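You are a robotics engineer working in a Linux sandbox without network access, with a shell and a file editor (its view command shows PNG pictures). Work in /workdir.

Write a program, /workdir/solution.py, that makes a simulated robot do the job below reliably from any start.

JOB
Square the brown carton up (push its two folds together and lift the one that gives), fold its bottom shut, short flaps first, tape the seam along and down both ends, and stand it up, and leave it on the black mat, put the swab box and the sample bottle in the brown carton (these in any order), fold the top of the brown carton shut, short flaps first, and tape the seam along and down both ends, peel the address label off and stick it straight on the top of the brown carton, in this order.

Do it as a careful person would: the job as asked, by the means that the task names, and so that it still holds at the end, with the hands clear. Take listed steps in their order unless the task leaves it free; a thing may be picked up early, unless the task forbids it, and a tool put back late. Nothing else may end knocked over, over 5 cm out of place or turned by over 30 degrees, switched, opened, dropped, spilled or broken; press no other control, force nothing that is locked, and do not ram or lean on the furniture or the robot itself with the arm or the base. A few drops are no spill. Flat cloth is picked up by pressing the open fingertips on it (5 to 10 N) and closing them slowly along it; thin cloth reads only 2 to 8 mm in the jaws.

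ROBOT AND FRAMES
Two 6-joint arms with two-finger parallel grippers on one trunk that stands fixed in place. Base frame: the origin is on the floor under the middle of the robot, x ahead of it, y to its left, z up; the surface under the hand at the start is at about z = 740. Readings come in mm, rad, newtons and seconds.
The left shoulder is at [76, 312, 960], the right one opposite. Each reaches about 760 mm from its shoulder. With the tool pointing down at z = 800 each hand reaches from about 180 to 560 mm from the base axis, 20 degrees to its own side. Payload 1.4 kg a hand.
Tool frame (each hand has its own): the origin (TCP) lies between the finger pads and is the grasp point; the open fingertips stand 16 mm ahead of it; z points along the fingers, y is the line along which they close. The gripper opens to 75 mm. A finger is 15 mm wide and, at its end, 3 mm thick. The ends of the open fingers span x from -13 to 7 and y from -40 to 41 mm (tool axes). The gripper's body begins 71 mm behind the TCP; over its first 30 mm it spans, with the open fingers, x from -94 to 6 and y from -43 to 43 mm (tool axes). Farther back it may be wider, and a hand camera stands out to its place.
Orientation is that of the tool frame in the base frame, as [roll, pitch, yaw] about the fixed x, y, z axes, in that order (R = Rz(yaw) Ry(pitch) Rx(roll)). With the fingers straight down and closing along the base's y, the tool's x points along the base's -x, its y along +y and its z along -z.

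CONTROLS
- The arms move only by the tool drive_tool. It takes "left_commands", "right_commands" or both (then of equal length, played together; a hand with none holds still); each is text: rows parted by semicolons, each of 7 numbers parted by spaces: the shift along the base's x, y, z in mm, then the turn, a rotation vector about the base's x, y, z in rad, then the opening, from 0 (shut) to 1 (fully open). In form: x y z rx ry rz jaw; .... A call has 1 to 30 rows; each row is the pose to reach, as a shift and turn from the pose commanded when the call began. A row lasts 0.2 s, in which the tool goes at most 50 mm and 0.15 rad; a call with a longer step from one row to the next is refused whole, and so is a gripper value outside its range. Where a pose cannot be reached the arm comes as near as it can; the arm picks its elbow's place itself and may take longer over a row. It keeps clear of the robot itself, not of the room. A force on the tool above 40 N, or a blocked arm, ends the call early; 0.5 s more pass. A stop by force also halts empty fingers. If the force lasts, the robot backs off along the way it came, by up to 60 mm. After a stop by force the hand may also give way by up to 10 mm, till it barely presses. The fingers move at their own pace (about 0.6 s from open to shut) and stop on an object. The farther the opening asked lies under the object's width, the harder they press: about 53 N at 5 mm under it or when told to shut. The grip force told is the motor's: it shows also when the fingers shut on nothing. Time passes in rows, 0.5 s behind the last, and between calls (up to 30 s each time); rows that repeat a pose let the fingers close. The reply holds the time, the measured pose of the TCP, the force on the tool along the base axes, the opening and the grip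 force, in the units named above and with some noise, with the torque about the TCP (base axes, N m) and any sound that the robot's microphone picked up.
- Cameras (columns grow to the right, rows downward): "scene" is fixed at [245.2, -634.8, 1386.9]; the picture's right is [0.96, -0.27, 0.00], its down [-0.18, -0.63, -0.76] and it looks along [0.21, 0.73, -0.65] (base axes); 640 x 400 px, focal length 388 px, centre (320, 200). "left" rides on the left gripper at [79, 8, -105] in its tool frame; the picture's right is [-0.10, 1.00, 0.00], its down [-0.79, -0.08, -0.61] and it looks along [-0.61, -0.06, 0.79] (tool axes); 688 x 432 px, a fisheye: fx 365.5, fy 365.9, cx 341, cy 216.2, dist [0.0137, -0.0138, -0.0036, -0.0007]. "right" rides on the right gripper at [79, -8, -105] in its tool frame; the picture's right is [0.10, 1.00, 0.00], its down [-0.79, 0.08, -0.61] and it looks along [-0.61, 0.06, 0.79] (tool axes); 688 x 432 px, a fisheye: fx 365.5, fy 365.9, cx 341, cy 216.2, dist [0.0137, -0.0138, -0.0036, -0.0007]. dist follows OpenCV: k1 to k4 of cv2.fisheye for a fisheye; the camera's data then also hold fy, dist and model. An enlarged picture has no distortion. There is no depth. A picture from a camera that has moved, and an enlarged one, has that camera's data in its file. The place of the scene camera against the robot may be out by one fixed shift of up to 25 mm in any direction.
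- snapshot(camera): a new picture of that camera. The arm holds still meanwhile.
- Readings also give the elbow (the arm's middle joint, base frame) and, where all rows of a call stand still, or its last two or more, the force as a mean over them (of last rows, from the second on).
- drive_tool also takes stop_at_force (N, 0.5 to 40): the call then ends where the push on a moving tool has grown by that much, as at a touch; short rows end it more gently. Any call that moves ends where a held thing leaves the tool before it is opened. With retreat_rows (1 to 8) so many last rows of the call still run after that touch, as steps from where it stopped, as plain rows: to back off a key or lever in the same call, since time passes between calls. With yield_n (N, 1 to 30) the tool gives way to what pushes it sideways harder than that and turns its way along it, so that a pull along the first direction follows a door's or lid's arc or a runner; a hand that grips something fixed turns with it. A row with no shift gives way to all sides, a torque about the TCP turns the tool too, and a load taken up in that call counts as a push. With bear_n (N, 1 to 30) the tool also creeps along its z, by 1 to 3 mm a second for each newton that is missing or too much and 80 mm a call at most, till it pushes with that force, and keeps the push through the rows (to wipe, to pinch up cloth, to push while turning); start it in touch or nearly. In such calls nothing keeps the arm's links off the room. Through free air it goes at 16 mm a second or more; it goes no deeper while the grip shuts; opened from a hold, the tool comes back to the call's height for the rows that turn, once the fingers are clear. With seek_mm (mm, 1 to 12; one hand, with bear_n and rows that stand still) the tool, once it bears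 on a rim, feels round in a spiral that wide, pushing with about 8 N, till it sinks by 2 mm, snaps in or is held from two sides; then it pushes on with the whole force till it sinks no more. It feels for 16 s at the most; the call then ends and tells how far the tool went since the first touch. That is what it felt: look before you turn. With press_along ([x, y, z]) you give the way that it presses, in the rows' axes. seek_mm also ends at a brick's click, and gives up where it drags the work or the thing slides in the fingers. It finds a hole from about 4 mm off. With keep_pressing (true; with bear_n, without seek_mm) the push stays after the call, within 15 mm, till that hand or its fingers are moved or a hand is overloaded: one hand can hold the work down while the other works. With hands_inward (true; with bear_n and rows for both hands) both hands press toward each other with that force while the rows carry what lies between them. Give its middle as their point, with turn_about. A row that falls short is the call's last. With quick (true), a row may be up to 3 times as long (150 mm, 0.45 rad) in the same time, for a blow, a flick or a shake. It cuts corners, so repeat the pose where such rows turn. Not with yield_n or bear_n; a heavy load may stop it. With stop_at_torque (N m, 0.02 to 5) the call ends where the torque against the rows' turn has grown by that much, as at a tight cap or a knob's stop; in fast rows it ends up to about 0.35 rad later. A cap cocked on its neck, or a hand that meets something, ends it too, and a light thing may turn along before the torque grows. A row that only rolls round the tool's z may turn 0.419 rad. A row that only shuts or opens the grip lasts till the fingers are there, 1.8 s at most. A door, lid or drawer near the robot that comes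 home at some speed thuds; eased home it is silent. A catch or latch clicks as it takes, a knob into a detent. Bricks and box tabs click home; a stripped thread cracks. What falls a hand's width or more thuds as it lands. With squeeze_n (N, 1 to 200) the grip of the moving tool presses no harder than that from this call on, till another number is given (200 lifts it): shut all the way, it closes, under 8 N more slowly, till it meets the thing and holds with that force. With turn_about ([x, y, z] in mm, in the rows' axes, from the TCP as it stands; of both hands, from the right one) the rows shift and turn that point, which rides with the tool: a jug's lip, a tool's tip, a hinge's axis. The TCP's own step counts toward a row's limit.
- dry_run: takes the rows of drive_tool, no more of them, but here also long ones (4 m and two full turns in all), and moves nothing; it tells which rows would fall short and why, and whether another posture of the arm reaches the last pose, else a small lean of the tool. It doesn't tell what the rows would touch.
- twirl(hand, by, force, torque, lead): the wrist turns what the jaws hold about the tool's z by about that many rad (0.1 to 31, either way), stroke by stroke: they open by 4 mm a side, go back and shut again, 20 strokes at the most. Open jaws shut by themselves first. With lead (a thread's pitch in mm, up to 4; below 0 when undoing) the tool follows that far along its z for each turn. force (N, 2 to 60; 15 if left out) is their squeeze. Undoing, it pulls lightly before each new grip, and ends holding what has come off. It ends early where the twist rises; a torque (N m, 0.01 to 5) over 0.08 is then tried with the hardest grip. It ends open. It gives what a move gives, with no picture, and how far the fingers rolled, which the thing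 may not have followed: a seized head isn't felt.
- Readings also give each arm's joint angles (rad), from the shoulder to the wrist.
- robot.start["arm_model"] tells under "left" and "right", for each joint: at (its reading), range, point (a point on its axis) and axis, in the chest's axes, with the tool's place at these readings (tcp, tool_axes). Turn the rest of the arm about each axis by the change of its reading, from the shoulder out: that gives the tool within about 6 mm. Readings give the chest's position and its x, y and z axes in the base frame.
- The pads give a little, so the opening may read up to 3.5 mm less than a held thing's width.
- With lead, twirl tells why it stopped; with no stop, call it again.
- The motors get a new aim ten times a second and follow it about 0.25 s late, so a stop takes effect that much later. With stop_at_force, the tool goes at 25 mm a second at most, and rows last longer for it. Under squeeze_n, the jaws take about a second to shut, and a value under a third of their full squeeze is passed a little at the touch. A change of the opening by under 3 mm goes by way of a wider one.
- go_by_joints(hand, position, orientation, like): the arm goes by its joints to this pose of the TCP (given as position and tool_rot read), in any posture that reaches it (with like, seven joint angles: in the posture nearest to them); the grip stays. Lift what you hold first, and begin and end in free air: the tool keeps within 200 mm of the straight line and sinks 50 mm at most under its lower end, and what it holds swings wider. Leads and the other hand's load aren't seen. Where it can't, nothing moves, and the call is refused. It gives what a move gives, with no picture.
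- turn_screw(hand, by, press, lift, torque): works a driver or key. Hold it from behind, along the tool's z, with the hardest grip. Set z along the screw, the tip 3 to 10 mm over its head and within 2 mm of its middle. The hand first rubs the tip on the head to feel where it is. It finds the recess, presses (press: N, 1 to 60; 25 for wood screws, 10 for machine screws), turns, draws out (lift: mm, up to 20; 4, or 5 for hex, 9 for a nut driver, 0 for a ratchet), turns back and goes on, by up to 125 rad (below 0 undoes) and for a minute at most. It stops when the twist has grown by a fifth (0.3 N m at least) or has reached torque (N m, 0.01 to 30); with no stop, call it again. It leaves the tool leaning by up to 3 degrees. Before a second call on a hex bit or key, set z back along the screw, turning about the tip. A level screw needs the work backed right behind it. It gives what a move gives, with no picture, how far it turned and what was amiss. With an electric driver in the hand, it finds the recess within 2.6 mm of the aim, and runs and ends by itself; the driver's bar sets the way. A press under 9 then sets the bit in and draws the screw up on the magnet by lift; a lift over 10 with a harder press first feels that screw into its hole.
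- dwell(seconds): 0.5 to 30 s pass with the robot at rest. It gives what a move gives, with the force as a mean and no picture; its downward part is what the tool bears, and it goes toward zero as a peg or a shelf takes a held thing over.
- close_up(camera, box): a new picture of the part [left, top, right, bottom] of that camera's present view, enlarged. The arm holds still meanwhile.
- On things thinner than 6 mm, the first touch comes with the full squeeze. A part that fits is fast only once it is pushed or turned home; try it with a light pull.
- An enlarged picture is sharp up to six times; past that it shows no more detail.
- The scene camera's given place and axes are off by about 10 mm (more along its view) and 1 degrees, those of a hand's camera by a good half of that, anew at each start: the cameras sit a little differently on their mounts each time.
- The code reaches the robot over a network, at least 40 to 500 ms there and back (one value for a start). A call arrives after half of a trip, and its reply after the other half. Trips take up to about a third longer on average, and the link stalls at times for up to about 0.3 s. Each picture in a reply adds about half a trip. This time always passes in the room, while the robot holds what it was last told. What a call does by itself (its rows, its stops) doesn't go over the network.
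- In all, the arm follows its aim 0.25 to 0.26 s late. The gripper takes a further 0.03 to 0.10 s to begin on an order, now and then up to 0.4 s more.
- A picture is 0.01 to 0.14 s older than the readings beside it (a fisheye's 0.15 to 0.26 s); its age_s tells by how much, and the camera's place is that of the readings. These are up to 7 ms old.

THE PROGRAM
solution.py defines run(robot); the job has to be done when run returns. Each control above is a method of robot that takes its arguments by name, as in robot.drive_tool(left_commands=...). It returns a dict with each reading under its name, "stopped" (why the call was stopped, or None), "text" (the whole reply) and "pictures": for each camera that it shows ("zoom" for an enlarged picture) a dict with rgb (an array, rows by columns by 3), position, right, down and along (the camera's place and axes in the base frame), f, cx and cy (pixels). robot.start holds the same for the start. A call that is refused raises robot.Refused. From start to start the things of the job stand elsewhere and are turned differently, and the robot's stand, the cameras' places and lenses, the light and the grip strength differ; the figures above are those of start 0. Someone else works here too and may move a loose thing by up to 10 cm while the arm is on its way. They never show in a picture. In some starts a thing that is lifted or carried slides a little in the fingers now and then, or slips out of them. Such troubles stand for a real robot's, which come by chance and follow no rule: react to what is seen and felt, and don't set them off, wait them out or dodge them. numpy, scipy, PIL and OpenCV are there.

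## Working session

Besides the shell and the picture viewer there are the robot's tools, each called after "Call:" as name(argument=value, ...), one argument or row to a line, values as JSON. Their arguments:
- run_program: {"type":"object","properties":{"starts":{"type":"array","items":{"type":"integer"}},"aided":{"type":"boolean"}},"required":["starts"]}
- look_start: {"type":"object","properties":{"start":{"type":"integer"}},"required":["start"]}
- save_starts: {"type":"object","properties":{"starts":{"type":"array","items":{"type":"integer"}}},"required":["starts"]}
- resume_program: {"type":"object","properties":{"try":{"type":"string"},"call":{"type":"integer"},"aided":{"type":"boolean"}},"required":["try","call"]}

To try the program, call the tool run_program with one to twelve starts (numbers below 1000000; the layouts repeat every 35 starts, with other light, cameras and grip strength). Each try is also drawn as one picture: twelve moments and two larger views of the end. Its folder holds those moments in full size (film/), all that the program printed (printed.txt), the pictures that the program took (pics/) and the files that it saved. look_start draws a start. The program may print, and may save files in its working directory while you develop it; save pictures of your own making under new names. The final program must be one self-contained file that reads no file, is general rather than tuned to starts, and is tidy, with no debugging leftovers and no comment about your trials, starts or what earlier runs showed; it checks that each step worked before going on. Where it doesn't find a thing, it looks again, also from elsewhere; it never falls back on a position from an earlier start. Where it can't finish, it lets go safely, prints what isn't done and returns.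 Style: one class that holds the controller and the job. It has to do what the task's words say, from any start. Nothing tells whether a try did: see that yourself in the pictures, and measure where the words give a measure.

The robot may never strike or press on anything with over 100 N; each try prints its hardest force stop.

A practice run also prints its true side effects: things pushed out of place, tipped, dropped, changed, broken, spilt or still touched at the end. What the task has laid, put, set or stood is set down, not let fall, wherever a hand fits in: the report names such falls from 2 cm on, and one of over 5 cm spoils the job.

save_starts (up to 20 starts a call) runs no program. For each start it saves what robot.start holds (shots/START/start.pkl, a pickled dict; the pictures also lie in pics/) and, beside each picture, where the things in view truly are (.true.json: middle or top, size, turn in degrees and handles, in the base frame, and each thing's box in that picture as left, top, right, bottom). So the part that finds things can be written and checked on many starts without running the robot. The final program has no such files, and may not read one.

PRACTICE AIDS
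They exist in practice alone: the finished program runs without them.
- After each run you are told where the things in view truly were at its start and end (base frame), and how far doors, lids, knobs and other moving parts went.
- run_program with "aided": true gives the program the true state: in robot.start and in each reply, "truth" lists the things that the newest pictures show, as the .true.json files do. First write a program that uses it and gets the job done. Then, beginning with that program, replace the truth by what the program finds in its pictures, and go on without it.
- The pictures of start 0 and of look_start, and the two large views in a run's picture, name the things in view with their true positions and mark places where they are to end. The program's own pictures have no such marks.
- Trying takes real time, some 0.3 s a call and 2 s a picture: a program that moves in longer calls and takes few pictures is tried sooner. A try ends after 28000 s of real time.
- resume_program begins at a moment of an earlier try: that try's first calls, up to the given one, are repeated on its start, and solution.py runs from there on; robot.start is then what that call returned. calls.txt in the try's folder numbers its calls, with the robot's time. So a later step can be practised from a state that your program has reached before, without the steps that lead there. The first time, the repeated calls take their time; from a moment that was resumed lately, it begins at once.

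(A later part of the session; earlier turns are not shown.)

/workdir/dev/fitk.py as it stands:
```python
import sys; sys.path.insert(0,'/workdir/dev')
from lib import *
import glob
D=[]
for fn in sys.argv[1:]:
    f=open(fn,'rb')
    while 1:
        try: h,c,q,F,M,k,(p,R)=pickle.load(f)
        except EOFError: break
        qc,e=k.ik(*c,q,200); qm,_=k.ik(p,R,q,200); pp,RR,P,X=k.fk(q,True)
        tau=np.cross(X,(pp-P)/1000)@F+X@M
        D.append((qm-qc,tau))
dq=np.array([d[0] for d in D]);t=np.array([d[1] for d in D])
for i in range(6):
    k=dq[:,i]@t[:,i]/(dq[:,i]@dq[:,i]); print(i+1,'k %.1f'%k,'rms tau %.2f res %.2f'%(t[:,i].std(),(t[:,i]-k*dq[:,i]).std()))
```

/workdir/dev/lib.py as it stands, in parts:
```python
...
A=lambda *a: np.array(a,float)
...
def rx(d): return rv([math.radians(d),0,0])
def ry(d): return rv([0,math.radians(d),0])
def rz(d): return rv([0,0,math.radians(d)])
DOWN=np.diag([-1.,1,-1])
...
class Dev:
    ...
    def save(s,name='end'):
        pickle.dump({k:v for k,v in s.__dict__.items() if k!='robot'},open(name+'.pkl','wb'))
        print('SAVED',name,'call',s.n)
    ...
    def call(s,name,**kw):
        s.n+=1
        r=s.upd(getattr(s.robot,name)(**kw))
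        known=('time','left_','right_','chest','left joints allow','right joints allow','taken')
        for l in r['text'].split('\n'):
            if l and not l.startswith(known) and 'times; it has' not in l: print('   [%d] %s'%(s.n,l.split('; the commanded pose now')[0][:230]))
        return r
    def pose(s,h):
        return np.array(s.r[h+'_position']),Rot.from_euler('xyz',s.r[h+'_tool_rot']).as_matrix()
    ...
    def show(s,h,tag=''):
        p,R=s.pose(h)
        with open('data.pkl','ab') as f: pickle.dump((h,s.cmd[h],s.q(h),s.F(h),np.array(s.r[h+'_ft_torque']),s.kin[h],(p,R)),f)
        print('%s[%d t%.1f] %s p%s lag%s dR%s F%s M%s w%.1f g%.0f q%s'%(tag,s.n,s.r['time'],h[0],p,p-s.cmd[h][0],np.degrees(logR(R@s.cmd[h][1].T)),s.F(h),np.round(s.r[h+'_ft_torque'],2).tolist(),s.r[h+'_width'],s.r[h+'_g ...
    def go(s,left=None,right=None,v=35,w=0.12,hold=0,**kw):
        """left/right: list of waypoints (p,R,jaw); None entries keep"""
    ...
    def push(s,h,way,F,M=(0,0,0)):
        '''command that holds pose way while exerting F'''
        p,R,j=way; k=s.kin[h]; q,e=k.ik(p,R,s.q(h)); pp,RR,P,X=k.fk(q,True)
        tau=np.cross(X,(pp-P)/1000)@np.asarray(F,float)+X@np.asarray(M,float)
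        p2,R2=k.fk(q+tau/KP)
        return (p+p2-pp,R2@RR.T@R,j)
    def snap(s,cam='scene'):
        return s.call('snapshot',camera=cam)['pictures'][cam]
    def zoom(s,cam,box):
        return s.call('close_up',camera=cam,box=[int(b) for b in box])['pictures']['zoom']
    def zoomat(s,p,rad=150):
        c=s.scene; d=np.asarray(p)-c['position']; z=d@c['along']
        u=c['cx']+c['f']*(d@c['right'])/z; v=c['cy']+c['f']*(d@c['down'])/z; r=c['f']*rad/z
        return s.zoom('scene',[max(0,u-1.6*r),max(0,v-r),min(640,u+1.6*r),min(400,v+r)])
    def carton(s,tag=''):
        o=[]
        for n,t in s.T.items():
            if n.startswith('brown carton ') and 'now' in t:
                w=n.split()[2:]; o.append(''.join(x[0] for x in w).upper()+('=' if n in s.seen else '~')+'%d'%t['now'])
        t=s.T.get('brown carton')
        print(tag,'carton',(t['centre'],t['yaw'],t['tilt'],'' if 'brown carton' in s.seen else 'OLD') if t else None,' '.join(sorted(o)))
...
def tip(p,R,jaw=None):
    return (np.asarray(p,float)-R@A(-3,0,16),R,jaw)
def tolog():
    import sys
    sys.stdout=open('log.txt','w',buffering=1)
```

```bash
cd /workdir; ./last; python3 dev/fitk.py runs/009*/data.pkl
```

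```text
/workdir/runs/009_start3
[3 t6.8] l p[377.1 175.  761.2] lag[-1.3 12.2 -2.1] dR[ 3.1  0.1 -0.7] F[-1.8  7.6  4.4] M[-0.02, -0.05, -0.02] w0.2 g41 q[0.2, 0.66, 1.91, 0.5, 1.27, 0.2]
[3 t6.8] r p[ 377.5 -172.5  761.3] lag[ -1.  -10.7  -2.6] dR[-2.6  0.   0.3] F[-0.1 -5.9  2.7] M[0.04, -0.05, -0.03] w0.2 g40 q[0.21, 0.66, 1.91, 0.5, 1.26, 0.21]
 carton ([380.0, 71.0, 744.0], -90.0, 0, '') BBF=0 BTF~0 BW=178 FBF=0 LBF=0 LTF=0 LW=2 RBF=0 RTF=0 RW=2
[4 t9.1] l p[376.5 172.9 761.9] lag[-3.6 29.9 -8.5] dR[ 8.4  0.  -0.8] F[ 1.9 13.8  2.5] M[0.03, 0.0, 0.11] w0.2 g40 q[0.22, 0.66, 1.91, 0.5, 1.28, 0.2]
[4 t9.1] r p[ 376.6 -170.6  761.8] lag[ -3.5 -28.7  -9.1] dR[-8.1 -0.1  0.7] F[  1.  -12.7   1.9] M[-0.05, -0.04, -0.05] w0.2 g40 q[0.22, 0.66, 1.92, 0.5, 1.28, 0.21]
 carton ([379.0, 71.0, 744.0], -90.0, 0, '') BBF=0 BTF~0 BW=178 FBF=0 LBF=0 LTF=0 LW=2 RBF=0 RTF=0 RW=2
[5 t11.5] l p[375.5 170.1 762. ] lag[ -5.2  46.5 -16.5] dR[13.5 -0.1 -1.2] F[ 2.  20.9  5.2] M[0.15, -0.01, 0.13] w0.2 g40 q[0.23, 0.66, 1.91, 0.51, 1.29, 0.2]
[5 t11.5] r p[ 374.2 -168.9  762.1] lag[ -6.6 -46.3 -17. ] dR[-13.5   0.1   1.3] F[ -2.3 -21.8   2. ] M[-0.09, 0.02, -0.06] w0.2 g40 q[0.23, 0.66, 1.91, 0.52, 1.29, 0.2]
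 carton ([378.0, 70.0, 744.0], -90.0, 0, '') BBF=0 BTF~0 BW=178 FBF=0 LBF=0 LTF=0 LW=2 RBF=0 RTF=0 RW=2
[6 t13.8] l p[374.1 167.9 762.7] lag[ -6.2  63.  -25.1] dR[18.9 -0.4 -1.2] F[-1.5 27.3  2.5] M[0.19, -0.03, 0.14] w0.2 g40 q[0.24, 0.66, 1.9, 0.52, 1.3, 0.19]
[6 t13.8] r p[ 372.8 -167.3  762.5] lag[ -7.6 -63.5 -25.9] dR[-18.7  -0.4   1.1] F[ -0.3 -28.    2.9] M[-0.12, -0.06, -0.19] w0.2 g41 q[0.24, 0.66, 1.91, 0.52, 1.3, 0.2]
 carton ([377.0, 70.0, 744.0], -90.0, 0, '') BBF=0 BTF~0 BW=178 FBF=0 LBF=0 LTF=0 LW=2 RBF=0 RTF=0 RW=2
   [7] stops so far: 1
   [7] stopped in row 8 (left hand): the arm was blocked (hand on something outside); the commanded pose is now the measured one
[7 t16.2] l p[365.9 174.6 761.6] lag[0. 0. 0.] dR[0. 0. 0.] F[-1.8  2.4  0.5] M[0.41, 0.03, -0.09] w0.2 g41 q[0.26, 0.65, 1.9, 0.56, 1.36, 0.17]
[7 t16.2] r p[ 370.3 -173.6  760.9] lag[0. 0. 0.] dR[0. 0. 0.] F[ 0.1 -2.7 -0.5] M[-0.28, 0.03, 0.06] w0.2 g40 q[0.26, 0.66, 1.9, 0.55, 1.36, 0.17]
 carton ([373.0, 71.0, 744.0], -89.0, 0, '') BBF=0 BTF~0 BW=178 FBF=0 LBF=0 LTF=0 LW=2 RBF=0 RTF=0 RW=2
SAVED f23 call 7
   [9] stops so far: 2
   [9] stopped in row 25 (left hand): the arm was blocked (hand on something outside); the commanded pose is now the measured one
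[9 t22.2] l p[354.4 180.8 763. ] lag[0. 0. 0.] dR[0. 0. 0.] F[ 2.5 -0.5 -1.2] M[0.07, 0.01, -0.06] w0.2 g40 q[0.27, 0.66, 1.9, 0.62, 1.39, 0.15]
[9 t22.2] r p[ 364.6 -177.3  761.7] lag[0. 0. 0.] dR[0. 0. 0.] F[-0.2 -0.8 -1.4] M[-0.09, -0.01, 0.03] w0.2 g41 q[0.27, 0.66, 1.9, 0.57, 1.39, 0.16]
 carton ([367.0, 72.0, 744.0], -88.0, 0, '') BBF=0 BTF~0 BW=178 FBF=0 LBF=0 LTF=0 LW=2 RBF=0 RTF=0 RW=2
   [10] stops so far: 3
   [10] stopped in row 25 (right hand): the arm was blocked; the commanded pose is now the measured one
[10 t27.9] l p[342.3 182.2 768.9] lag[0. 0. 0.] dR[0. 0. 0.] F[-1.5  0.1 -0.9] M[0.07, 0.05, -0.07] w0.2 g41 q[0.28, 0.65, 1.89, 0.68, 1.39, 0.14]
[10 t27.9] r p[ 368.1 -175.1  764.9] lag[0. 0. 0.] dR[0. 0. 0.] F[0.9 0.7 0. ] M[-0.09, 0.02, 0.07] w0.2 g40 q[0.27, 0.65, 1.88, 0.58, 1.39, 0.15]
 carton ([362.0, 73.0, 744.0], -85.0, 0, '') BBF=0 BTF~0 BW=178 FBF=0 LBF=0 LTF=0 LW=2 RBF=0 RTF=0 RW=2
   [11] stops so far: 3
   [12] stops so far: 3
[12 t36.8] l p[346.8 169.9 770.1] lag[  4.5 -12.3   1.2] dR[-3.6 -0.6  1.2] F[1.1 1.3 0. ] M[0.05, 0.01, -0.02] w0.2 g41 q[0.28, 0.65, 1.89, 0.65, 1.33, 0.15]
[12 t36.8] r p[376.3 -39.6 830.1] lag[ 3.5 13.2  3.4] dR[ 4.   0.4 -1.1] F[ 0.8  0.  -0.3] M[0.0, 0.02, -0.03] w0.2 g41 q[0.34, 0.65, 1.89, 0.26, 0.71, 0.42]
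 carton ([361.0, 88.0, 744.0], -85.0, 0, '') BBF=0 BTF=0 BW=178 FBF=0 LBF=0 LTF=0 LW=2 RBF=0 RTF=0 RW=2
   [13] stops so far: 3
[13 t38.4] l p[346.8 169.9 770.1] lag[  4.5 -12.3   1.2] dR[-3.6 -0.6  1.2] F[-0.2  0.3  0. ] M[0.06, -0.01, -0.06] w0.2 g40 q[0.28, 0.65, 1.89, 0.65, 1.33, 0.15]
[13 t38.4] r p[375.5 -40.  833.8] lag[ 3.  13.   2.2] dR[ 4.   0.4 -1.1] F[ 0.4  0.3 -1.3] M[-0.02, -0.04, -0.01] w0.2 g41 q[0.34, 0.64, 1.89, 0.28, 0.71, 0.42]
 carton ([361.0, 88.0, 744.0], -85.0, 0, '') BBF=0 BTF=0 BW=178 FBF=0 LBF=0 LTF=0 LW=2 RBF=0 RTF=0 RW=2
   [14] stops so far: 3
[14 t40.1] l p[346.9 169.8 770.2] lag[  4.6 -12.4   1.3] dR[-3.6 -0.6  1.2] F[-0.3  0.4  0.2] M[0.07, 0.04, 0.0] w0.2 g41 q[0.28, 0.65, 1.89, 0.65, 1.33, 0.15]
[14 t40.1] r p[374.4 -39.9 842.5] lag[ 2.6 13.3  1.2] dR[ 4.   0.5 -1.1] F[ 0.8  0.1 -1.3] M[0.01, -0.03, -0.02] w0.2 g41 q[0.35, 0.61, 1.89, 0.3, 0.71, 0.42]
 carton ([361.0, 88.0, 744.0], -85.0, 0, '') BBF=0 BTF=0 BW=178 FBF=0 FTF=0 LBF=0 LTF=0 LW=2 RBF~0 RTF=0 RW=2
   [15] stops so far: 3
[15 t41.9] l p[346.9 169.8 770.2] lag[  4.6 -12.4   1.3] dR[-3.6 -0.6  1.2] F[-0.9  0.3  0.7] M[0.06, 0.01, 0.01] w0.2 g41 q[0.28, 0.65, 1.89, 0.65, 1.33, 0.15]
[15 t41.9] r p[373.5 -40.7 853.1] lag[ 2.2 12.7  2. ] dR[ 4.   0.5 -1. ] F[-0.2  0.2 -1.1] M[-0.01, -0.03, 0.02] w0.2 g41 q[0.34, 0.59, 1.88, 0.34, 0.71, 0.42]
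 carton ([361.0, 88.0, 744.0], -85.0, 0, '') BBF=0 BTF=0 BW=178 FBF=0 FTF=0 LBF=0 LTF=0 LW=2 RBF~0 RTF=0 RW=2
SAVED held call 16
1 k 266.9 rms tau 3.00 res 1.00
2 k 24.7 rms tau 0.50 res 0.48
3 k 32.4 rms tau 0.94 res 0.96
4 k 8.2 rms tau 0.66 res 0.42
5 k 12.7 rms tau 1.37 res 0.33
6 k 6.1 rms tau 0.32 res 0.16
```

```bash
cd /workdir; sed -i "s/known=('time',/known=('stops so far','time',/" dev/lib.py
cat > solution.py <<'E'
import sys; sys.path.insert(0,'/workdir/dev')
from lib import *
def hz(d,h,p,rad):
    c=d.snap(h); v=np.asarray(p)-c['position']; x,y,z=v@c['right'],v@c['down'],v@c['along']
    r=math.hypot(x,y); th=math.atan2(r,z); u=c['cx']+c['f']*th*x/r; w=c['cy']+c['f']*th*y/r; k=c['f']*rad/np.linalg.norm(v)
    d.zoom(h,[max(0,u-1.6*k),max(0,w-k),min(688,u+1.6*k),min(432,w+k)])
def run(robot):
    tolog()
    d=Dev(robot)
    d.go(right=tip((240,-190,830),ry(-20)@DOWN,1),left=tip((250,170,830),ry(-20)@DOWN,1))
    d.go(right=tip((230,-150,770),ry(-20)@DOWN,1),left=tip((230,150,770),ry(-20)@DOWN,1))
    hz(d,'right',(270,-160,750),35); hz(d,'left',(270,160,750),35)
    d.go(right=tip((240,-190,830),DOWN,0),left=tip((250,170,930),DOWN,1))
    d.go(right=tip((380,-185,830),DOWN,0))
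    d.go(right=tip((380,-185,745),DOWN,0),v=15)
    for dz in [3,0,-3,-6,-9,-12]:
        d.go(right=tip((380,-185,742+dz),DOWN,0),v=3,hold=2); d.show('right')
    for dx,dy,a in [(6,0,0),(12,0,0),(-6,0,0),(-12,0,0),(0,-6,0),(0,-12,0),(0,6,0),(0,0,0),(0,0,10),(0,0,-10)]:
        d.go(right=tip((380+dx,-185+dy,730),ry(a/2)@rz(a)@DOWN,0),v=3,hold=2); d.show('right')
    d.go(right=tip((380,-185,830),DOWN,0)); d.show('right')
E
```

```text
(no output)
```

Call:
run_program(
  starts=[3],
  aided=true,
)

```text
start 3: the program ran to its end; ended at 38 s after 26 calls; force stops 0; side effects: none; picture: runs/010_start3/film.png
truly, at the start (base frame, mm): brown carton middle [380.0, 70.0, 744.0], turned -90.0 degrees; black mat top [385.0, 0.0, 742.0], turned -90.0 degrees; swab box middle [307.0, 259.0, 760.0], turned 50.0 degrees; brown carton inside top [335.0, 70.0, 815.0], turned -90.0 degrees; sample bottle middle [425.0, 329.0, 777.0], turned 29.0 degrees; address label middle [540.0, 275.0, 815.0], turned -90.0 degrees; brown carton back bottom flap middle [294.0, -70.0, 753.0], turned to 0.0 degrees (shut 90.0, open 0.0); brown carton front bottom flap middle [294.0, 70.0, 744.0], turned to 0.0 degrees (shut 90.0, open 0.0); brown carton right bottom flap middle [298.0, -100.0, 746.0], turned to -0.0 degrees (shut 90.0, open 0.0); brown carton left bottom flap middle [298.0, 100.0, 750.0], turned to 0.0 degrees (shut 90.0, open 0.0); brown carton back wall middle [380.0, -70.0, 753.0], turned to 178.0 degrees (shut 90.0, open 0.0); brown carton right wall middle [380.0, -100.0, 746.0], turned to 2.0 degrees (shut 90.0, open 0.0); brown carton left wall middle [380.0, 100.0, 750.0], turned to 2.0 degrees (shut 90.0, open 0.0); brown carton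 back top flap middle [466.0, -70.0, 753.0], turned to 0.0 degrees (shut 90.0, open 0.0); brown carton left top flap middle [462.0, 100.0, 750.0], turned to 0.0 degrees (shut 90.0, open 0.0); brown carton right top flap middle [462.0, -100.0, 746.0], turned to -0.0 degrees (shut 90.0, open 0.0)
truly, at the end (base frame, mm): black mat top [385.0, 0.0, 742.0], turned -90.0 degrees; swab box middle [307.0, 259.0, 760.0], turned 50.0 degrees; brown carton inside top [335.0, 70.0, 815.0], turned -90.0 degrees; sample bottle middle [425.0, 329.0, 777.0], turned 29.0 degrees; address label middle [540.0, 275.0, 815.0], turned -90.0 degrees; brown carton right wall middle [380.0, -100.0, 746.0], turned to 2.0 degrees (shut 90.0, open 0.0); red tape gun middle [414.0, -296.0, 769.0], turned 10.0 degrees; brown carton back wall middle [380.0, -70.0, 753.0], turned to 178.0 degrees (shut 90.0, open 0.0); brown carton right bottom flap middle [298.0, -100.0, 746.0], turned to -0.0 degrees (shut 90.0, open 0.0); brown carton right top flap middle [462.0, -100.0, 746.0], turned to -0.0 degrees (shut 90.0, open 0.0); brown carton back bottom flap middle [294.0, -70.0, 753.0], turned to 0.0 degrees (shut 90.0, open 0.0); brown carton back top flap middle [466.0, -70.0, 753.0], turned to 0.0 degrees (shut 90.0, open 0.0); brown carton left bottom flap middle [298.0, 100.0, 750.0], turned to 0.0 degrees (shut 90.0, open 0.0); brown carton front bottom flap middle [294.0, 70.0, 744.0], turned to 0.0 degrees (shut 90.0, open 0.0); brown carton left wall middle [380.0, 100.0, 750.0], turned to 2.0 degrees (shut 90.0, open 0.0); brown carton front top flap middle [466.0, 70.0, 744.0], turned to 0.0 degrees (shut 90.0, open 0.0)
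truly, parts that move: brown carton back bottom flap turns from 90 (shut) to 0 (open) degrees: 0 at the start, 0 to 0 on the way, 0 at the end; brown carton front bottom flap turns from 90 (shut) to 0 (open) degrees: 0 at the start, 0 to 0 on the way, 0 at the end; brown carton right bottom flap turns from 90 (shut) to 0 (open) degrees: -0 at the start, -0 to -0 on the way, -0 at the end; brown carton left bottom flap turns from 90 (shut) to 0 (open) degrees: 0 at the start, 0 to 0 on the way, 0 at the end; brown carton back wall turns from 90 (shut) to 0 (open) degrees: 178 at the start, 178 to 178 on the way, 178 at the end; brown carton right wall turns from 90 (shut) to 0 (open) degrees: 2 at the start, 2 to 2 on the way, 2 at the end; brown carton left wall turns from 90 (shut) to 0 (open) degrees: 2 at the start, 2 to 2 on the way, 2 at the end; brown carton back top flap turns from 90 (shut) to 0 (open) degrees: 0 at the start, 0 to 0 on the way, 0 at the end
```

```bash
cd /workdir; C=2 S=1 ./last; python3 dev/fitk.py runs/010*/data.pkl
```

```text
/workdir/runs/010_start3
   [2] left hand out of reach, approached as far as the arm can: row 3 (row 3: the arm would meet the robot's body; short by 8.0 mm and 0.0 rad)
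   [2] right hand out of reach, approached as far as the arm can: row 3 (row 3: the arm would meet the robot's body; short by 9.0 mm and 0.0 rad)
[10 t11.7] r p[ 377.7 -185.5  761.8] lag[ 0.7 -0.5  0.8] dR[-0.5 -0.4 -0.2] F[0.4 0.  0.4] M[-0.07, -0.01, 0.0] w0.0 g41 q[0.31, 0.68, 1.83, 0.62, 1.58, 0.31]
[11 t13.0] r p[ 378.  -186.2  758.4] lag[ 1.  -1.2  0.4] dR[-0.5 -0.4 -0.2] F[0.1 0.4 0. ] M[-0.04, 0.03, 0.01] w0.0 g41 q[0.31, 0.69, 1.84, 0.61, 1.58, 0.31]
[12 t14.3] r p[ 377.3 -186.2  757.4] lag[ 0.3 -1.2  2.4] dR[-0.4 -0.3 -0.1] F[0.  0.2 6.1] M[-0.07, -0.01, 0.02] w0.0 g41 q[0.31, 0.69, 1.84, 0.61, 1.58, 0.31]
[13 t15.7] r p[ 377.4 -185.9  756.8] lag[ 0.4 -0.9  4.8] dR[-0.5 -0.1 -0.1] F[-1.3 -0.5 12.6] M[-0.05, -0.03, -0.03] w0.0 g41 q[0.31, 0.69, 1.83, 0.61, 1.58, 0.31]
[14 t17.0] r p[ 377.2 -185.8  756.4] lag[ 0.2 -0.8  7.4] dR[-0.5  0.1 -0.1] F[-0.6 -0.9 17.5] M[-0.04, -0.02, -0.01] w0.0 g40 q[0.31, 0.7, 1.83, 0.62, 1.58, 0.31]
[15 t18.4] r p[ 376.2 -186.   755.5] lag[-0.8 -1.   9.5] dR[-0.5  0.4 -0. ] F[ 0.8 -0.6 25.3] M[-0.06, -0.02, -0.06] w0.0 g41 q[0.31, 0.7, 1.83, 0.62, 1.58, 0.31]
[16 t19.9] r p[ 377.4 -186.2  756. ] lag[-5.6 -1.2 10. ] dR[-0.5  1.5 -0.1] F[ 0.1 -0.1 24.6] M[-0.04, 0.0, -0.03] w0.0 g41 q[0.3, 0.72, 1.8, 0.65, 1.57, 0.31]
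[17 t21.4] r p[ 378.4 -186.5  756.4] lag[-10.6  -1.5  10.4] dR[-0.5  2.2 -0.1] F[-0.7  0.1 20. ] M[-0.03, -0.14, -0.01] w0.0 g40 q[0.3, 0.73, 1.78, 0.67, 1.57, 0.3]
[18 t23.8] r p[ 373.3 -185.6  755. ] lag[ 2.3 -0.6  9. ] dR[-0.1 -0.1  0.2] F[ 3.7 -1.2 25.1] M[-0.01, -0.01, -0.05] w0.0 g40 q[0.31, 0.69, 1.86, 0.6, 1.57, 0.31]
[19 t25.3] r p[ 372.7 -185.7  754.9] lag[ 7.7 -0.7  8.9] dR[-0.  -1.5  0.3] F[ 3.9 -1.6 25.6] M[0.02, -0.02, -0.05] w0.0 g41 q[0.31, 0.67, 1.89, 0.56, 1.58, 0.31]
[20 t27.5] r p[ 375.9 -188.   755.5] lag[-1.1  3.   9.5] dR[ 0.8  0.4 -0.1] F[ 1.2  1.7 25.4] M[-0.04, 0.01, 0.03] w0.0 g41 q[0.3, 0.7, 1.84, 0.61, 1.56, 0.3]
[21 t29.0] r p[ 375.4 -189.2  755.3] lag[-1.6  7.8  9.3] dR[ 2.2  0.8 -0.4] F[ 1.9  2.1 23.4] M[-0.05, 0.03, 0.02] w0.0 g41 q[0.28, 0.69, 1.85, 0.6, 1.53, 0.29]
[22 t31.4] r p[ 376.1 -184.   756. ] lag[-0.9 -5.  10. ] dR[-1.1  0.6  0.6] F[ 1.4 -2.8 23.7] M[0.01, 0.01, 0.0] w0.0 g41 q[0.32, 0.71, 1.82, 0.63, 1.59, 0.31]
[23 t32.9] r p[ 375.3 -186.1  755.3] lag[-1.7 -1.1  9.3] dR[-0.6  0.6  0.4] F[ 2.7 -0.1 23.5] M[-0.06, 0.03, 0.0] w0.0 g41 q[0.31, 0.7, 1.83, 0.62, 1.58, 0.3]
[24 t34.5] r p[ 377.7 -185.8  756.6] lag[-0.8 -0.3 10.4] dR[-0.4  0.3 -0.2] F[ 2.6 -0.1 23.6] M[0.01, -0.31, -0.06] w0.0 g41 q[0.32, 0.78, 1.71, 0.75, 1.55, 0.14]
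[25 t36.4] r p[ 373.7 -186.2  755.3] lag[-2.  -1.7  9.6] dR[-0.7  0.5  1.2] F[ 0.7 -2.1 26.9] M[-0.04, 0.01, 0.06] w0.0 g41 q[0.3, 0.63, 1.96, 0.49, 1.6, 0.46]
[26 t37.7] r p[ 377.3 -184.2  844.5] lag[ 0.3  0.8 -1.5] dR[-0.3  0.  -0.3] F[-0.5 -0.9 -0.4] M[-0.08, -0.02, -0.02] w0.0 g40 q[0.31, 0.52, 1.72, 0.9, 1.58, 0.32]
1 k 80.1 rms tau 0.44 res 0.35
2 k 372.2 rms tau 3.23 res 1.15
3 k 371.4 rms tau 1.79 res 1.20
4 k 18.9 rms tau 0.38 res 0.22
5 k 14.4 rms tau 0.24 res 0.12
6 k 6.5 rms tau 0.06 res 0.04
```

View /workdir/view/a.png

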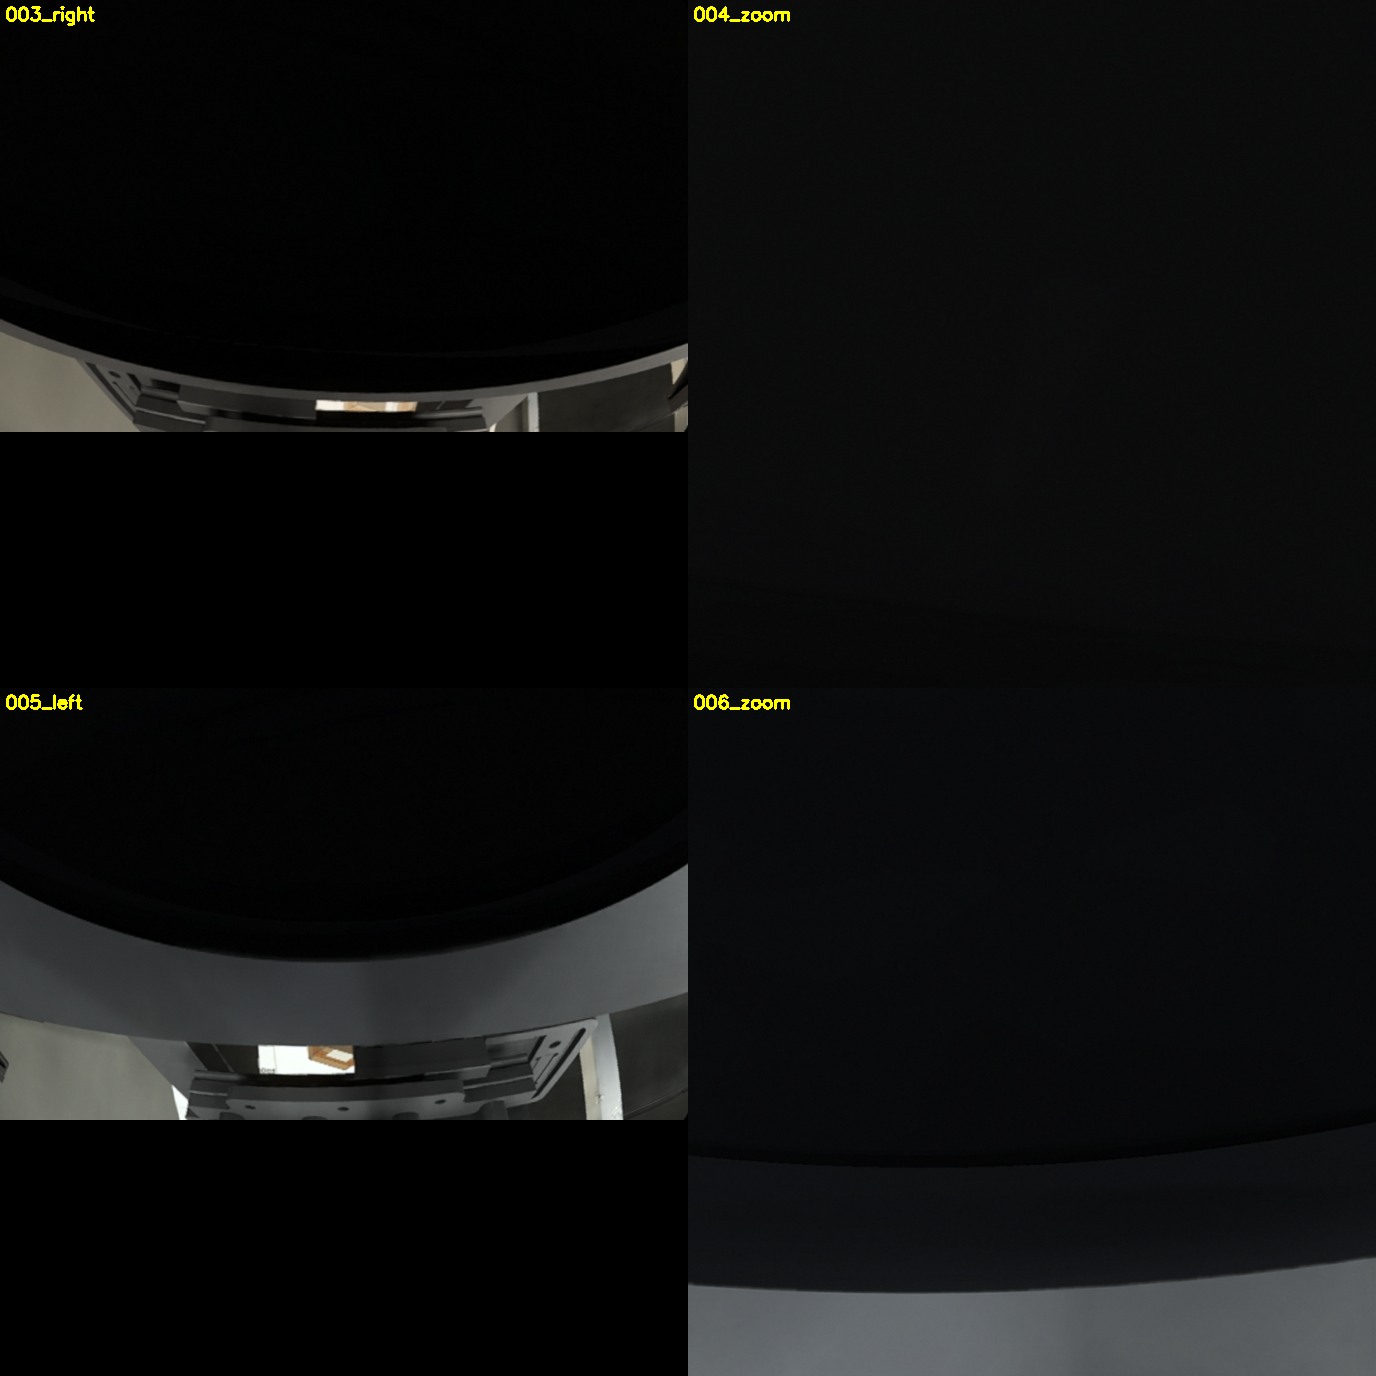

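```bash
cd /workdir; sed -i "s/^KP=.*/KP=A(300,350,350,14,13,8)/" dev/lib.py
cat >> dev/lib.py <<'E'
def hz(d,h,p,rad):
    pp,R=d.pose(h); s=1 if h=='left' else -1
    c=dict(position=pp+R@A(79,8*s,-105),right=R@A(-.1*s,1,0),down=R@A(-.79,-.08*s,-.61),along=R@A(-.61,-.06*s,.79),f=365.5,cx=341,cy=216)
    v=np.asarray(p)-c['position']; x,y,z=v@c['right'],v@c['down'],v@c['along']
    r=math.hypot(x,y); th=math.atan2(r,z); u=c['cx']+c['f']*th*x/r; w=c['cy']+c['f']*th*y/r; k=c['f']*rad/np.linalg.norm(v)
    d.zoom(h,[max(0,u-k),max(0,w-k),min(688,u+k),min(432,w+k)])
def ang(d): return d.T['brown carton left wall']['now']
E
cat > solution.py <<'E'
import sys; sys.path.insert(0,'/workdir/dev')
from lib import *
def run(robot):
    tolog()
    d=Dev(robot)
    d.zoomat(A(330,-170,750),50)
    zl=744.5;zr=745
    for al,ar in [(18,18),(0,0),(30,10),(5,25)]:
        RL=rx(-al)@DOWN; RR=rx(ar)@DOWN
        c=d.T['brown carton']['centre']; x,y=c[0],c[1]-70
        d.go(left=tip((x,y+190,800),RL,0),right=tip((x,y-182,800),RR,0))
        d.go(left=tip((x,y+190,zl),RL,0),right=tip((x,y-182,zr),RR,0),v=15)
        print('angles',al,ar)
        for F,dz in [(4,0),(12,0),(12,20),(20,20),(28,20),(28,40)]:
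            d.go(left=d.push('left',tip((x,y+174,zl),RL,0),(0,-F,0)),right=d.push('right',tip((x,y-173,zr+dz),RR,0),(0,F,0)),v=8,w=.05,hold=1)
            if F>=20: d.show('left');d.show('right');d.carton()
            if ang(d)>10: break
        hz(d,'right',d.pose('right')[0]+A(0,10,-10),40);hz(d,'left',d.pose('left')[0]+A(0,-10,-10),40)
        if ang(d)>10: break
        d.go(left=d.push('left',tip((x,y+174,zl),RL,0),(0,-4,0)),right=d.push('right',tip((x,y-173,zr),RR,0),(0,4,0)),v=8,w=.05)
        d.go(left=tip((x,y+190,zl),RL,0),right=tip((x,y-182,zr),RR,0),v=15)
        d.go(left=tip((x,y+190,800),RL,0),right=tip((x,y-182,800),RR,0))
    d.save('held')
E
```

```text
(no output)
```

Call:
run_program(
  starts=[3],
  aided=true,
)

```text
start 3: the program ran to its end; ended at 76 s after 53 calls; force stops 0; side effects: none; picture: runs/011_start3/film.png
truly, at the start (base frame, mm): brown carton middle [380.0, 70.0, 744.0], turned -90.0 degrees; black mat top [385.0, 0.0, 742.0], turned -90.0 degrees; swab box middle [307.0, 259.0, 760.0], turned 50.0 degrees; brown carton inside top [335.0, 70.0, 815.0], turned -90.0 degrees; sample bottle middle [425.0, 329.0, 777.0], turned 29.0 degrees; address label middle [540.0, 275.0, 815.0], turned -90.0 degrees; brown carton back bottom flap middle [294.0, -70.0, 753.0], turned to 0.0 degrees (shut 90.0, open 0.0); brown carton front bottom flap middle [294.0, 70.0, 744.0], turned to 0.0 degrees (shut 90.0, open 0.0); brown carton right bottom flap middle [298.0, -100.0, 746.0], turned to -0.0 degrees (shut 90.0, open 0.0); brown carton left bottom flap middle [298.0, 100.0, 750.0], turned to 0.0 degrees (shut 90.0, open 0.0); brown carton back wall middle [380.0, -70.0, 753.0], turned to 178.0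 degrees (shut 90.0, open 0.0); brown carton right wall middle [380.0, -100.0, 746.0], turned to 2.0 degrees (shut 90.0, open 0.0); brown carton left wall middle [380.0, 100.0, 750.0], turned to 2.0 degrees (shut 90.0, open 0.0); brown carton back top flap middle [466.0, -70.0, 753.0], turned to 0.0 degrees (shut 90.0, open 0.0); brown carton left top flap middle [462.0, 100.0, 750.0], turned to 0.0 degrees (shut 90.0, open 0.0); brown carton right top flap middle [462.0, -100.0, 746.0], turned to -0.0 degrees (shut 90.0, open 0.0)
truly, at the end (base frame, mm): brown carton middle [377.0, 71.0, 744.0], turned -90.0 degrees; black mat top [385.0, 0.0, 742.0], turned -90.0 degrees; swab box middle [307.0, 259.0, 760.0], turned 50.0 degrees; brown carton inside top [333.0, 71.0, 815.0], turned -90.0 degrees; sample bottle middle [425.0, 329.0, 777.0], turned 29.0 degrees; address label middle [540.0, 275.0, 815.0], turned -90.0 degrees; brown carton right wall middle [378.0, -99.0, 746.0], turned to 2.0 degrees (shut 90.0, open 0.0); brown carton left wall middle [377.0, 101.0, 750.0], turned to 2.0 degrees (shut 90.0, open 0.0); red tape gun middle [414.0, -296.0, 769.0], turned 10.0 degrees; brown carton back wall middle [378.0, -69.0, 753.0], turned to 178.0 degrees (shut 90.0, open 0.0); brown carton right bottom flap middle [296.0, -100.0, 746.0], turned to -0.0 degrees (shut 90.0, open 0.0); brown carton left bottom flap middle [295.0, 100.0, 750.0], turned to 0.0 degrees (shut 90.0, open 0.0); brown carton left top flap middle [460.0, 101.0, 750.0], turned to 0.0 degrees (shut 90.0, open 0.0); brown carton back bottom flap middle [292.0, -70.0, 753.0], turned to 0.0 degrees (shut 90.0, open 0.0); brown carton back top flap middle [464.0, -69.0, 753.0], turned to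 0.0 degrees (shut 90.0, open 0.0); brown carton front bottom flap middle [291.0, 70.0, 744.0], turned to 0.1 degrees (shut 90.0, open 0.0)
truly, parts that move: brown carton back bottom flap turns from 90 (shut) to 0 (open) degrees: 0 at the start, 0 to 0 on the way, 0 at the end; brown carton front bottom flap turns from 90 (shut) to 0 (open) degrees: 0 at the start, 0 to 0.1 on the way, 0.1 at the end; brown carton right bottom flap turns from 90 (shut) to 0 (open) degrees: -0 at the start, -0 to -0 on the way, -0 at the end; brown carton left bottom flap turns from 90 (shut) to 0 (open) degrees: 0 at the start, 0 to 0 on the way, 0 at the end; brown carton back wall turns from 90 (shut) to 0 (open) degrees: 178 at the start, 177.9 to 178 on the way, 178 at the end; brown carton right wall turns from 90 (shut) to 0 (open) degrees: 2 at the start, 2 to 2.1 on the way, 2 at the end; brown carton left wall turns from 90 (shut) to 0 (open) degrees: 2 at the start, 2 to 2.1 on the way, 2 at the end; brown carton back top flap turns from 90 (shut) to 0 (open) degrees: 0 at the start, 0 to 0 on the way, 0 at the end
```

```bash
cd /workdir; C=3 S=0.6 W=150 ./last
```

```text
/workdir/runs/011_start3
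angles 18 18
[7 t10.6] l p[377.  171.4 762.3] lag[ -4.3  39.9 -17.7] dR[12.4 -1.  -2.1] F[-2.3 18.3  2.7] M[0.25, -0.08, -0.09] w0.2 g40 q[0.2, 0.66, 1.92, 0.49, 1
[7 t10.6] r p[ 375.7 -170.6  783.5] lag[ -5.5 -40.1 -17. ] dR[-12.2  -0.7   2. ] F[ -0.2 -15.7   0.2] M[-0.16, -0.02, 0.1] w0.2 g41 q[0.2, 0.61, 1.91,
 carton ([379.0, 70.0, 750.0], -90.0, 4, '') BBF=0 BTF~0 BW=178 FBF=0 LBF=0 LTF=0 LW=2 RBF=0 RTF=0 RW=2
[8 t12.1] l p[376.8 169.7 762.9] lag[ -5.1  55.3 -28.1] dR[17.5 -1.6 -2.5] F[ 1.4 24.3  1.2] M[0.28, 0.04, -0.13] w0.2 g39 q[0.2, 0.66, 1.92, 0.49, 1.
[8 t12.1] r p[ 376.  -168.6  783.3] lag[ -5.7 -55.2 -28.1] dR[-17.3  -1.4   2.5] F[ -1.  -24.6   1.3] M[-0.28, 0.0, 0.14] w0.2 g41 q[0.2, 0.61, 1.91, 
 carton ([380.0, 70.0, 750.0], -90.0, 3, '') BBF=0 BTF~0 BW=178 FBF=0 LBF=0 LTF=0 LW=2 RBF=0 RTF=0 RW=2
[9 t13.6] l p[376.7 169.7 763. ] lag[ -5.2  55.3 -28. ] dR[17.5 -1.6 -2.5] F[ 0.5 23.2  0.1] M[0.36, 0.03, -0.15] w0.2 g40 q[0.2, 0.66, 1.92, 0.49, 1.
[9 t13.6] r p[ 377.9 -167.7  802.8] lag[ -3.6 -54.3 -28.6] dR[-17.2  -1.4   2.1] F[  0.6 -21.3   0.5] M[-0.4, -0.05, 0.13] w0.2 g40 q[0.2, 0.57, 1.88,
 carton ([380.0, 70.0, 755.0], -90.0, 7, '') BBF=0 BTF~0 BW=178 FBF=0 LBF=0 LTF=0 LW=2 RBF=0 RTF=0 RW=2
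angles 0 0
[20 t29.4] l p[376.4 167.7 762.6] lag[-11.5  52.4  -7. ] dR[14.5  1.2 -3.3] F[-2.6 19.7  1.5] M[0.12, -0.06, -0.08] w0.2 g40 q[0.34, 0.69, 1.81, 0.63,
[20 t29.4] r p[ 376.7 -165.4  782.6] lag[-11.  -51.1  -7.4] dR[-13.9   1.3   3.3] F[ -1.2 -18.7   2.1] M[0.0, -0.04, 0.11] w0.2 g41 q[0.34, 0.64, 1.8,
 carton ([378.0, 71.0, 750.0], -90.0, 3, '') BBF=0 BTF~0 BW=178 FBF=0 LBF=0 LTF=0 LW=2 RBF=0 RTF=0 RW=2
[21 t30.9] l p[376.5 165.8 762.6] lag[-14.9  72.9 -14.8] dR[20.3  1.2 -4.1] F[-3.1 24.   4.4] M[0.3, -0.07, -0.13] w0.2 g39 q[0.34, 0.69, 1.81, 0.63, 
[21 t30.9] r p[ 376.3 -163.8  782.8] lag[-14.8 -71.8 -15. ] dR[-19.7   1.2   4. ] F[ -1.7 -23.8   0.9] M[-0.16, 0.0, 0.14] w0.2 g40 q[0.34, 0.64, 1.8,
 carton ([378.0, 71.0, 750.0], -90.0, 3, '') BBF=0 BTF~0 BW=178 FBF=0 LBF=0 LTF=0 LW=2 RBF=0 RTF=0 RW=2
[22 t32.5] l p[376.5 165.8 762.6] lag[-14.9  72.9 -14.8] dR[20.3  1.2 -4.1] F[-1.4 23.7  2.5] M[0.33, 0.0, -0.15] w0.2 g39 q[0.34, 0.69, 1.81, 0.63, 1
[22 t32.5] r p[ 376.4 -162.1  800.7] lag[-14.3 -70.  -16.9] dR[-19.5   1.    3.7] F[ -0.7 -22.1   1.3] M[-0.21, -0.11, 0.12] w0.2 g40 q[0.35, 0.6, 1.7
 carton ([378.0, 71.0, 755.0], -89.0, 6, '') BBF=0 BTF~0 BW=178 FBF=0 FTF=0 LBF=0 LTF=0 LW=2 RBF=0 RTF=0 RW=2
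angles 30 10
[33 t48.3] l p[372.9 176.  762. ] lag[ -0.9  31.6 -20.9] dR[10.7 -1.8 -1.7] F[-0.2 16.7  0.9] M[0.22, 0.0, -0.08] w0.2 g39 q[0.1, 0.69, 1.96, 0.44, 1.
[33 t48.3] r p[ 374.6 -166.9  782.4] lag[ -7.3 -45.  -14.3] dR[-12.9  -0.2   2.3] F[  0.4 -16.7  -0.8] M[-0.14, -0.04, 0.08] w0.2 g40 q[0.27, 0.61, 1.
 carton ([378.0, 71.0, 750.0], -90.0, 3, '') BBF=0 BTF~0 BW=178 FBF=0 FTF~0 LBF=0 LTF=0 LW=2 RBF=0 RTF=0 RW=2
[34 t49.8] l p[372.5 174.4 762.7] lag[ -0.5  43.5 -32. ] dR[15.5 -3.1 -2.3] F[ 0.2 22.8 -0.5] M[0.24, -0.09, -0.17] w0.2 g39 q[0.1, 0.68, 1.97, 0.44, 
[34 t49.8] r p[ 374.3 -164.7  783.6] lag[ -9.4 -62.3 -23. ] dR[-18.4  -0.5   3.1] F[  4.1 -21.5   0. ] M[-0.51, 0.02, 0.11] w0.2 g40 q[0.27, 0.61, 1.8
 carton ([378.0, 72.0, 750.0], -90.0, 3, '') BBF=0 BTF~0 BW=178 FBF=0 FTF~0 LBF=0 LTF=0 LW=2 RBF=0 RTF=0 RW=2
[35 t51.4] l p[372.5 174.2 762.5] lag[ -0.5  43.3 -32.2] dR[15.4 -3.  -1.9] F[-2.6 24.5  0.1] M[0.17, -0.01, -0.1] w0.2 g40 q[0.1, 0.68, 1.97, 0.43, 1
[35 t51.4] r p[ 374.9 -163.8  802.3] lag[ -8.5 -61.3 -24.2] dR[-18.3  -0.7   2.8] F[  0.4 -23.1   0.5] M[-0.32, -0.08, 0.17] w0.2 g40 q[0.27, 0.56, 1.
 carton ([378.0, 72.0, 755.0], -90.0, 7, '') BBF=0 BTF~0 BW=178 FBF=0 FTF~0 LBF=0 LTF=0 LW=2 RBF=0 RTF=0 RW=2
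angles 5 25
[46 t67.0] l p[375. 169. 763.] lag[ -9.9  47.5 -10.1] dR[13.6  0.8 -2.9] F[-2.4 16.7  3. ] M[0.17, 0.04, -0.11] w0.2 g40 q[0.3, 0.67, 1.86, 0.59, 1.46
[46 t67.0] r p[ 374.7 -171.3  781.8] lag[ -2.  -35.8 -20.8] dR[-11.7  -1.4   1.8] F[  0.9 -16.3  -0.3] M[-0.17, 0.0, 0.08] w0.2 g41 q[0.15, 0.62, 1.94
 carton ([377.0, 71.0, 750.0], -90.0, 3, '') BBF~0 BTF~0 BW=178 FBF=0 FTF=0 LBF=0 LTF=0 LW=2 RBF=0 RTF=0 RW=2
[47 t68.5] l p[374.9 166.9 763.5] lag[-12.6  66.3 -18.5] dR[19.2  0.6 -3.5] F[-2.9 25.6  1.3] M[0.26, -0.02, -0.12] w0.2 g39 q[0.3, 0.67, 1.86, 0.58, 
[47 t68.5] r p[ 373.9 -170.   783. ] lag[ -2.4 -49.5 -31.2] dR[-16.6  -2.3   2.2] F[  1.1 -23.9   0.9] M[-0.26, -0.03, 0.13] w0.2 g40 q[0.15, 0.61, 1.
 carton ([377.0, 71.0, 750.0], -90.0, 4, '') BBF~0 BTF~0 BW=178 FBF=0 FTF=0 LBF=0 LTF=0 LW=2 RBF=0 RTF=0 RW=2
[48 t70.1] l p[374.9 166.6 763.7] lag[-12.6  66.  -18.4] dR[19.2  0.5 -3.1] F[ 3.2 22.6 -0.1] M[0.34, -0.06, -0.08] w0.2 g39 q[0.3, 0.66, 1.86, 0.58, 
[48 t70.1] r p[ 374.5 -169.   802.3] lag[ -1.7 -48.5 -31.8] dR[-16.5  -2.3   1.9] F[  1.2 -22.8   0.6] M[-0.38, -0.05, 0.15] w0.2 g41 q[0.15, 0.57, 1.
 carton ([377.0, 70.0, 755.0], -90.0, 7, '') BBF~0 BTF~0 BW=178 FBF=0 FTF=0 LBF=0 LTF=0 LW=2 RBF=0 RTF=0 RW=2
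SAVED held call 53
```

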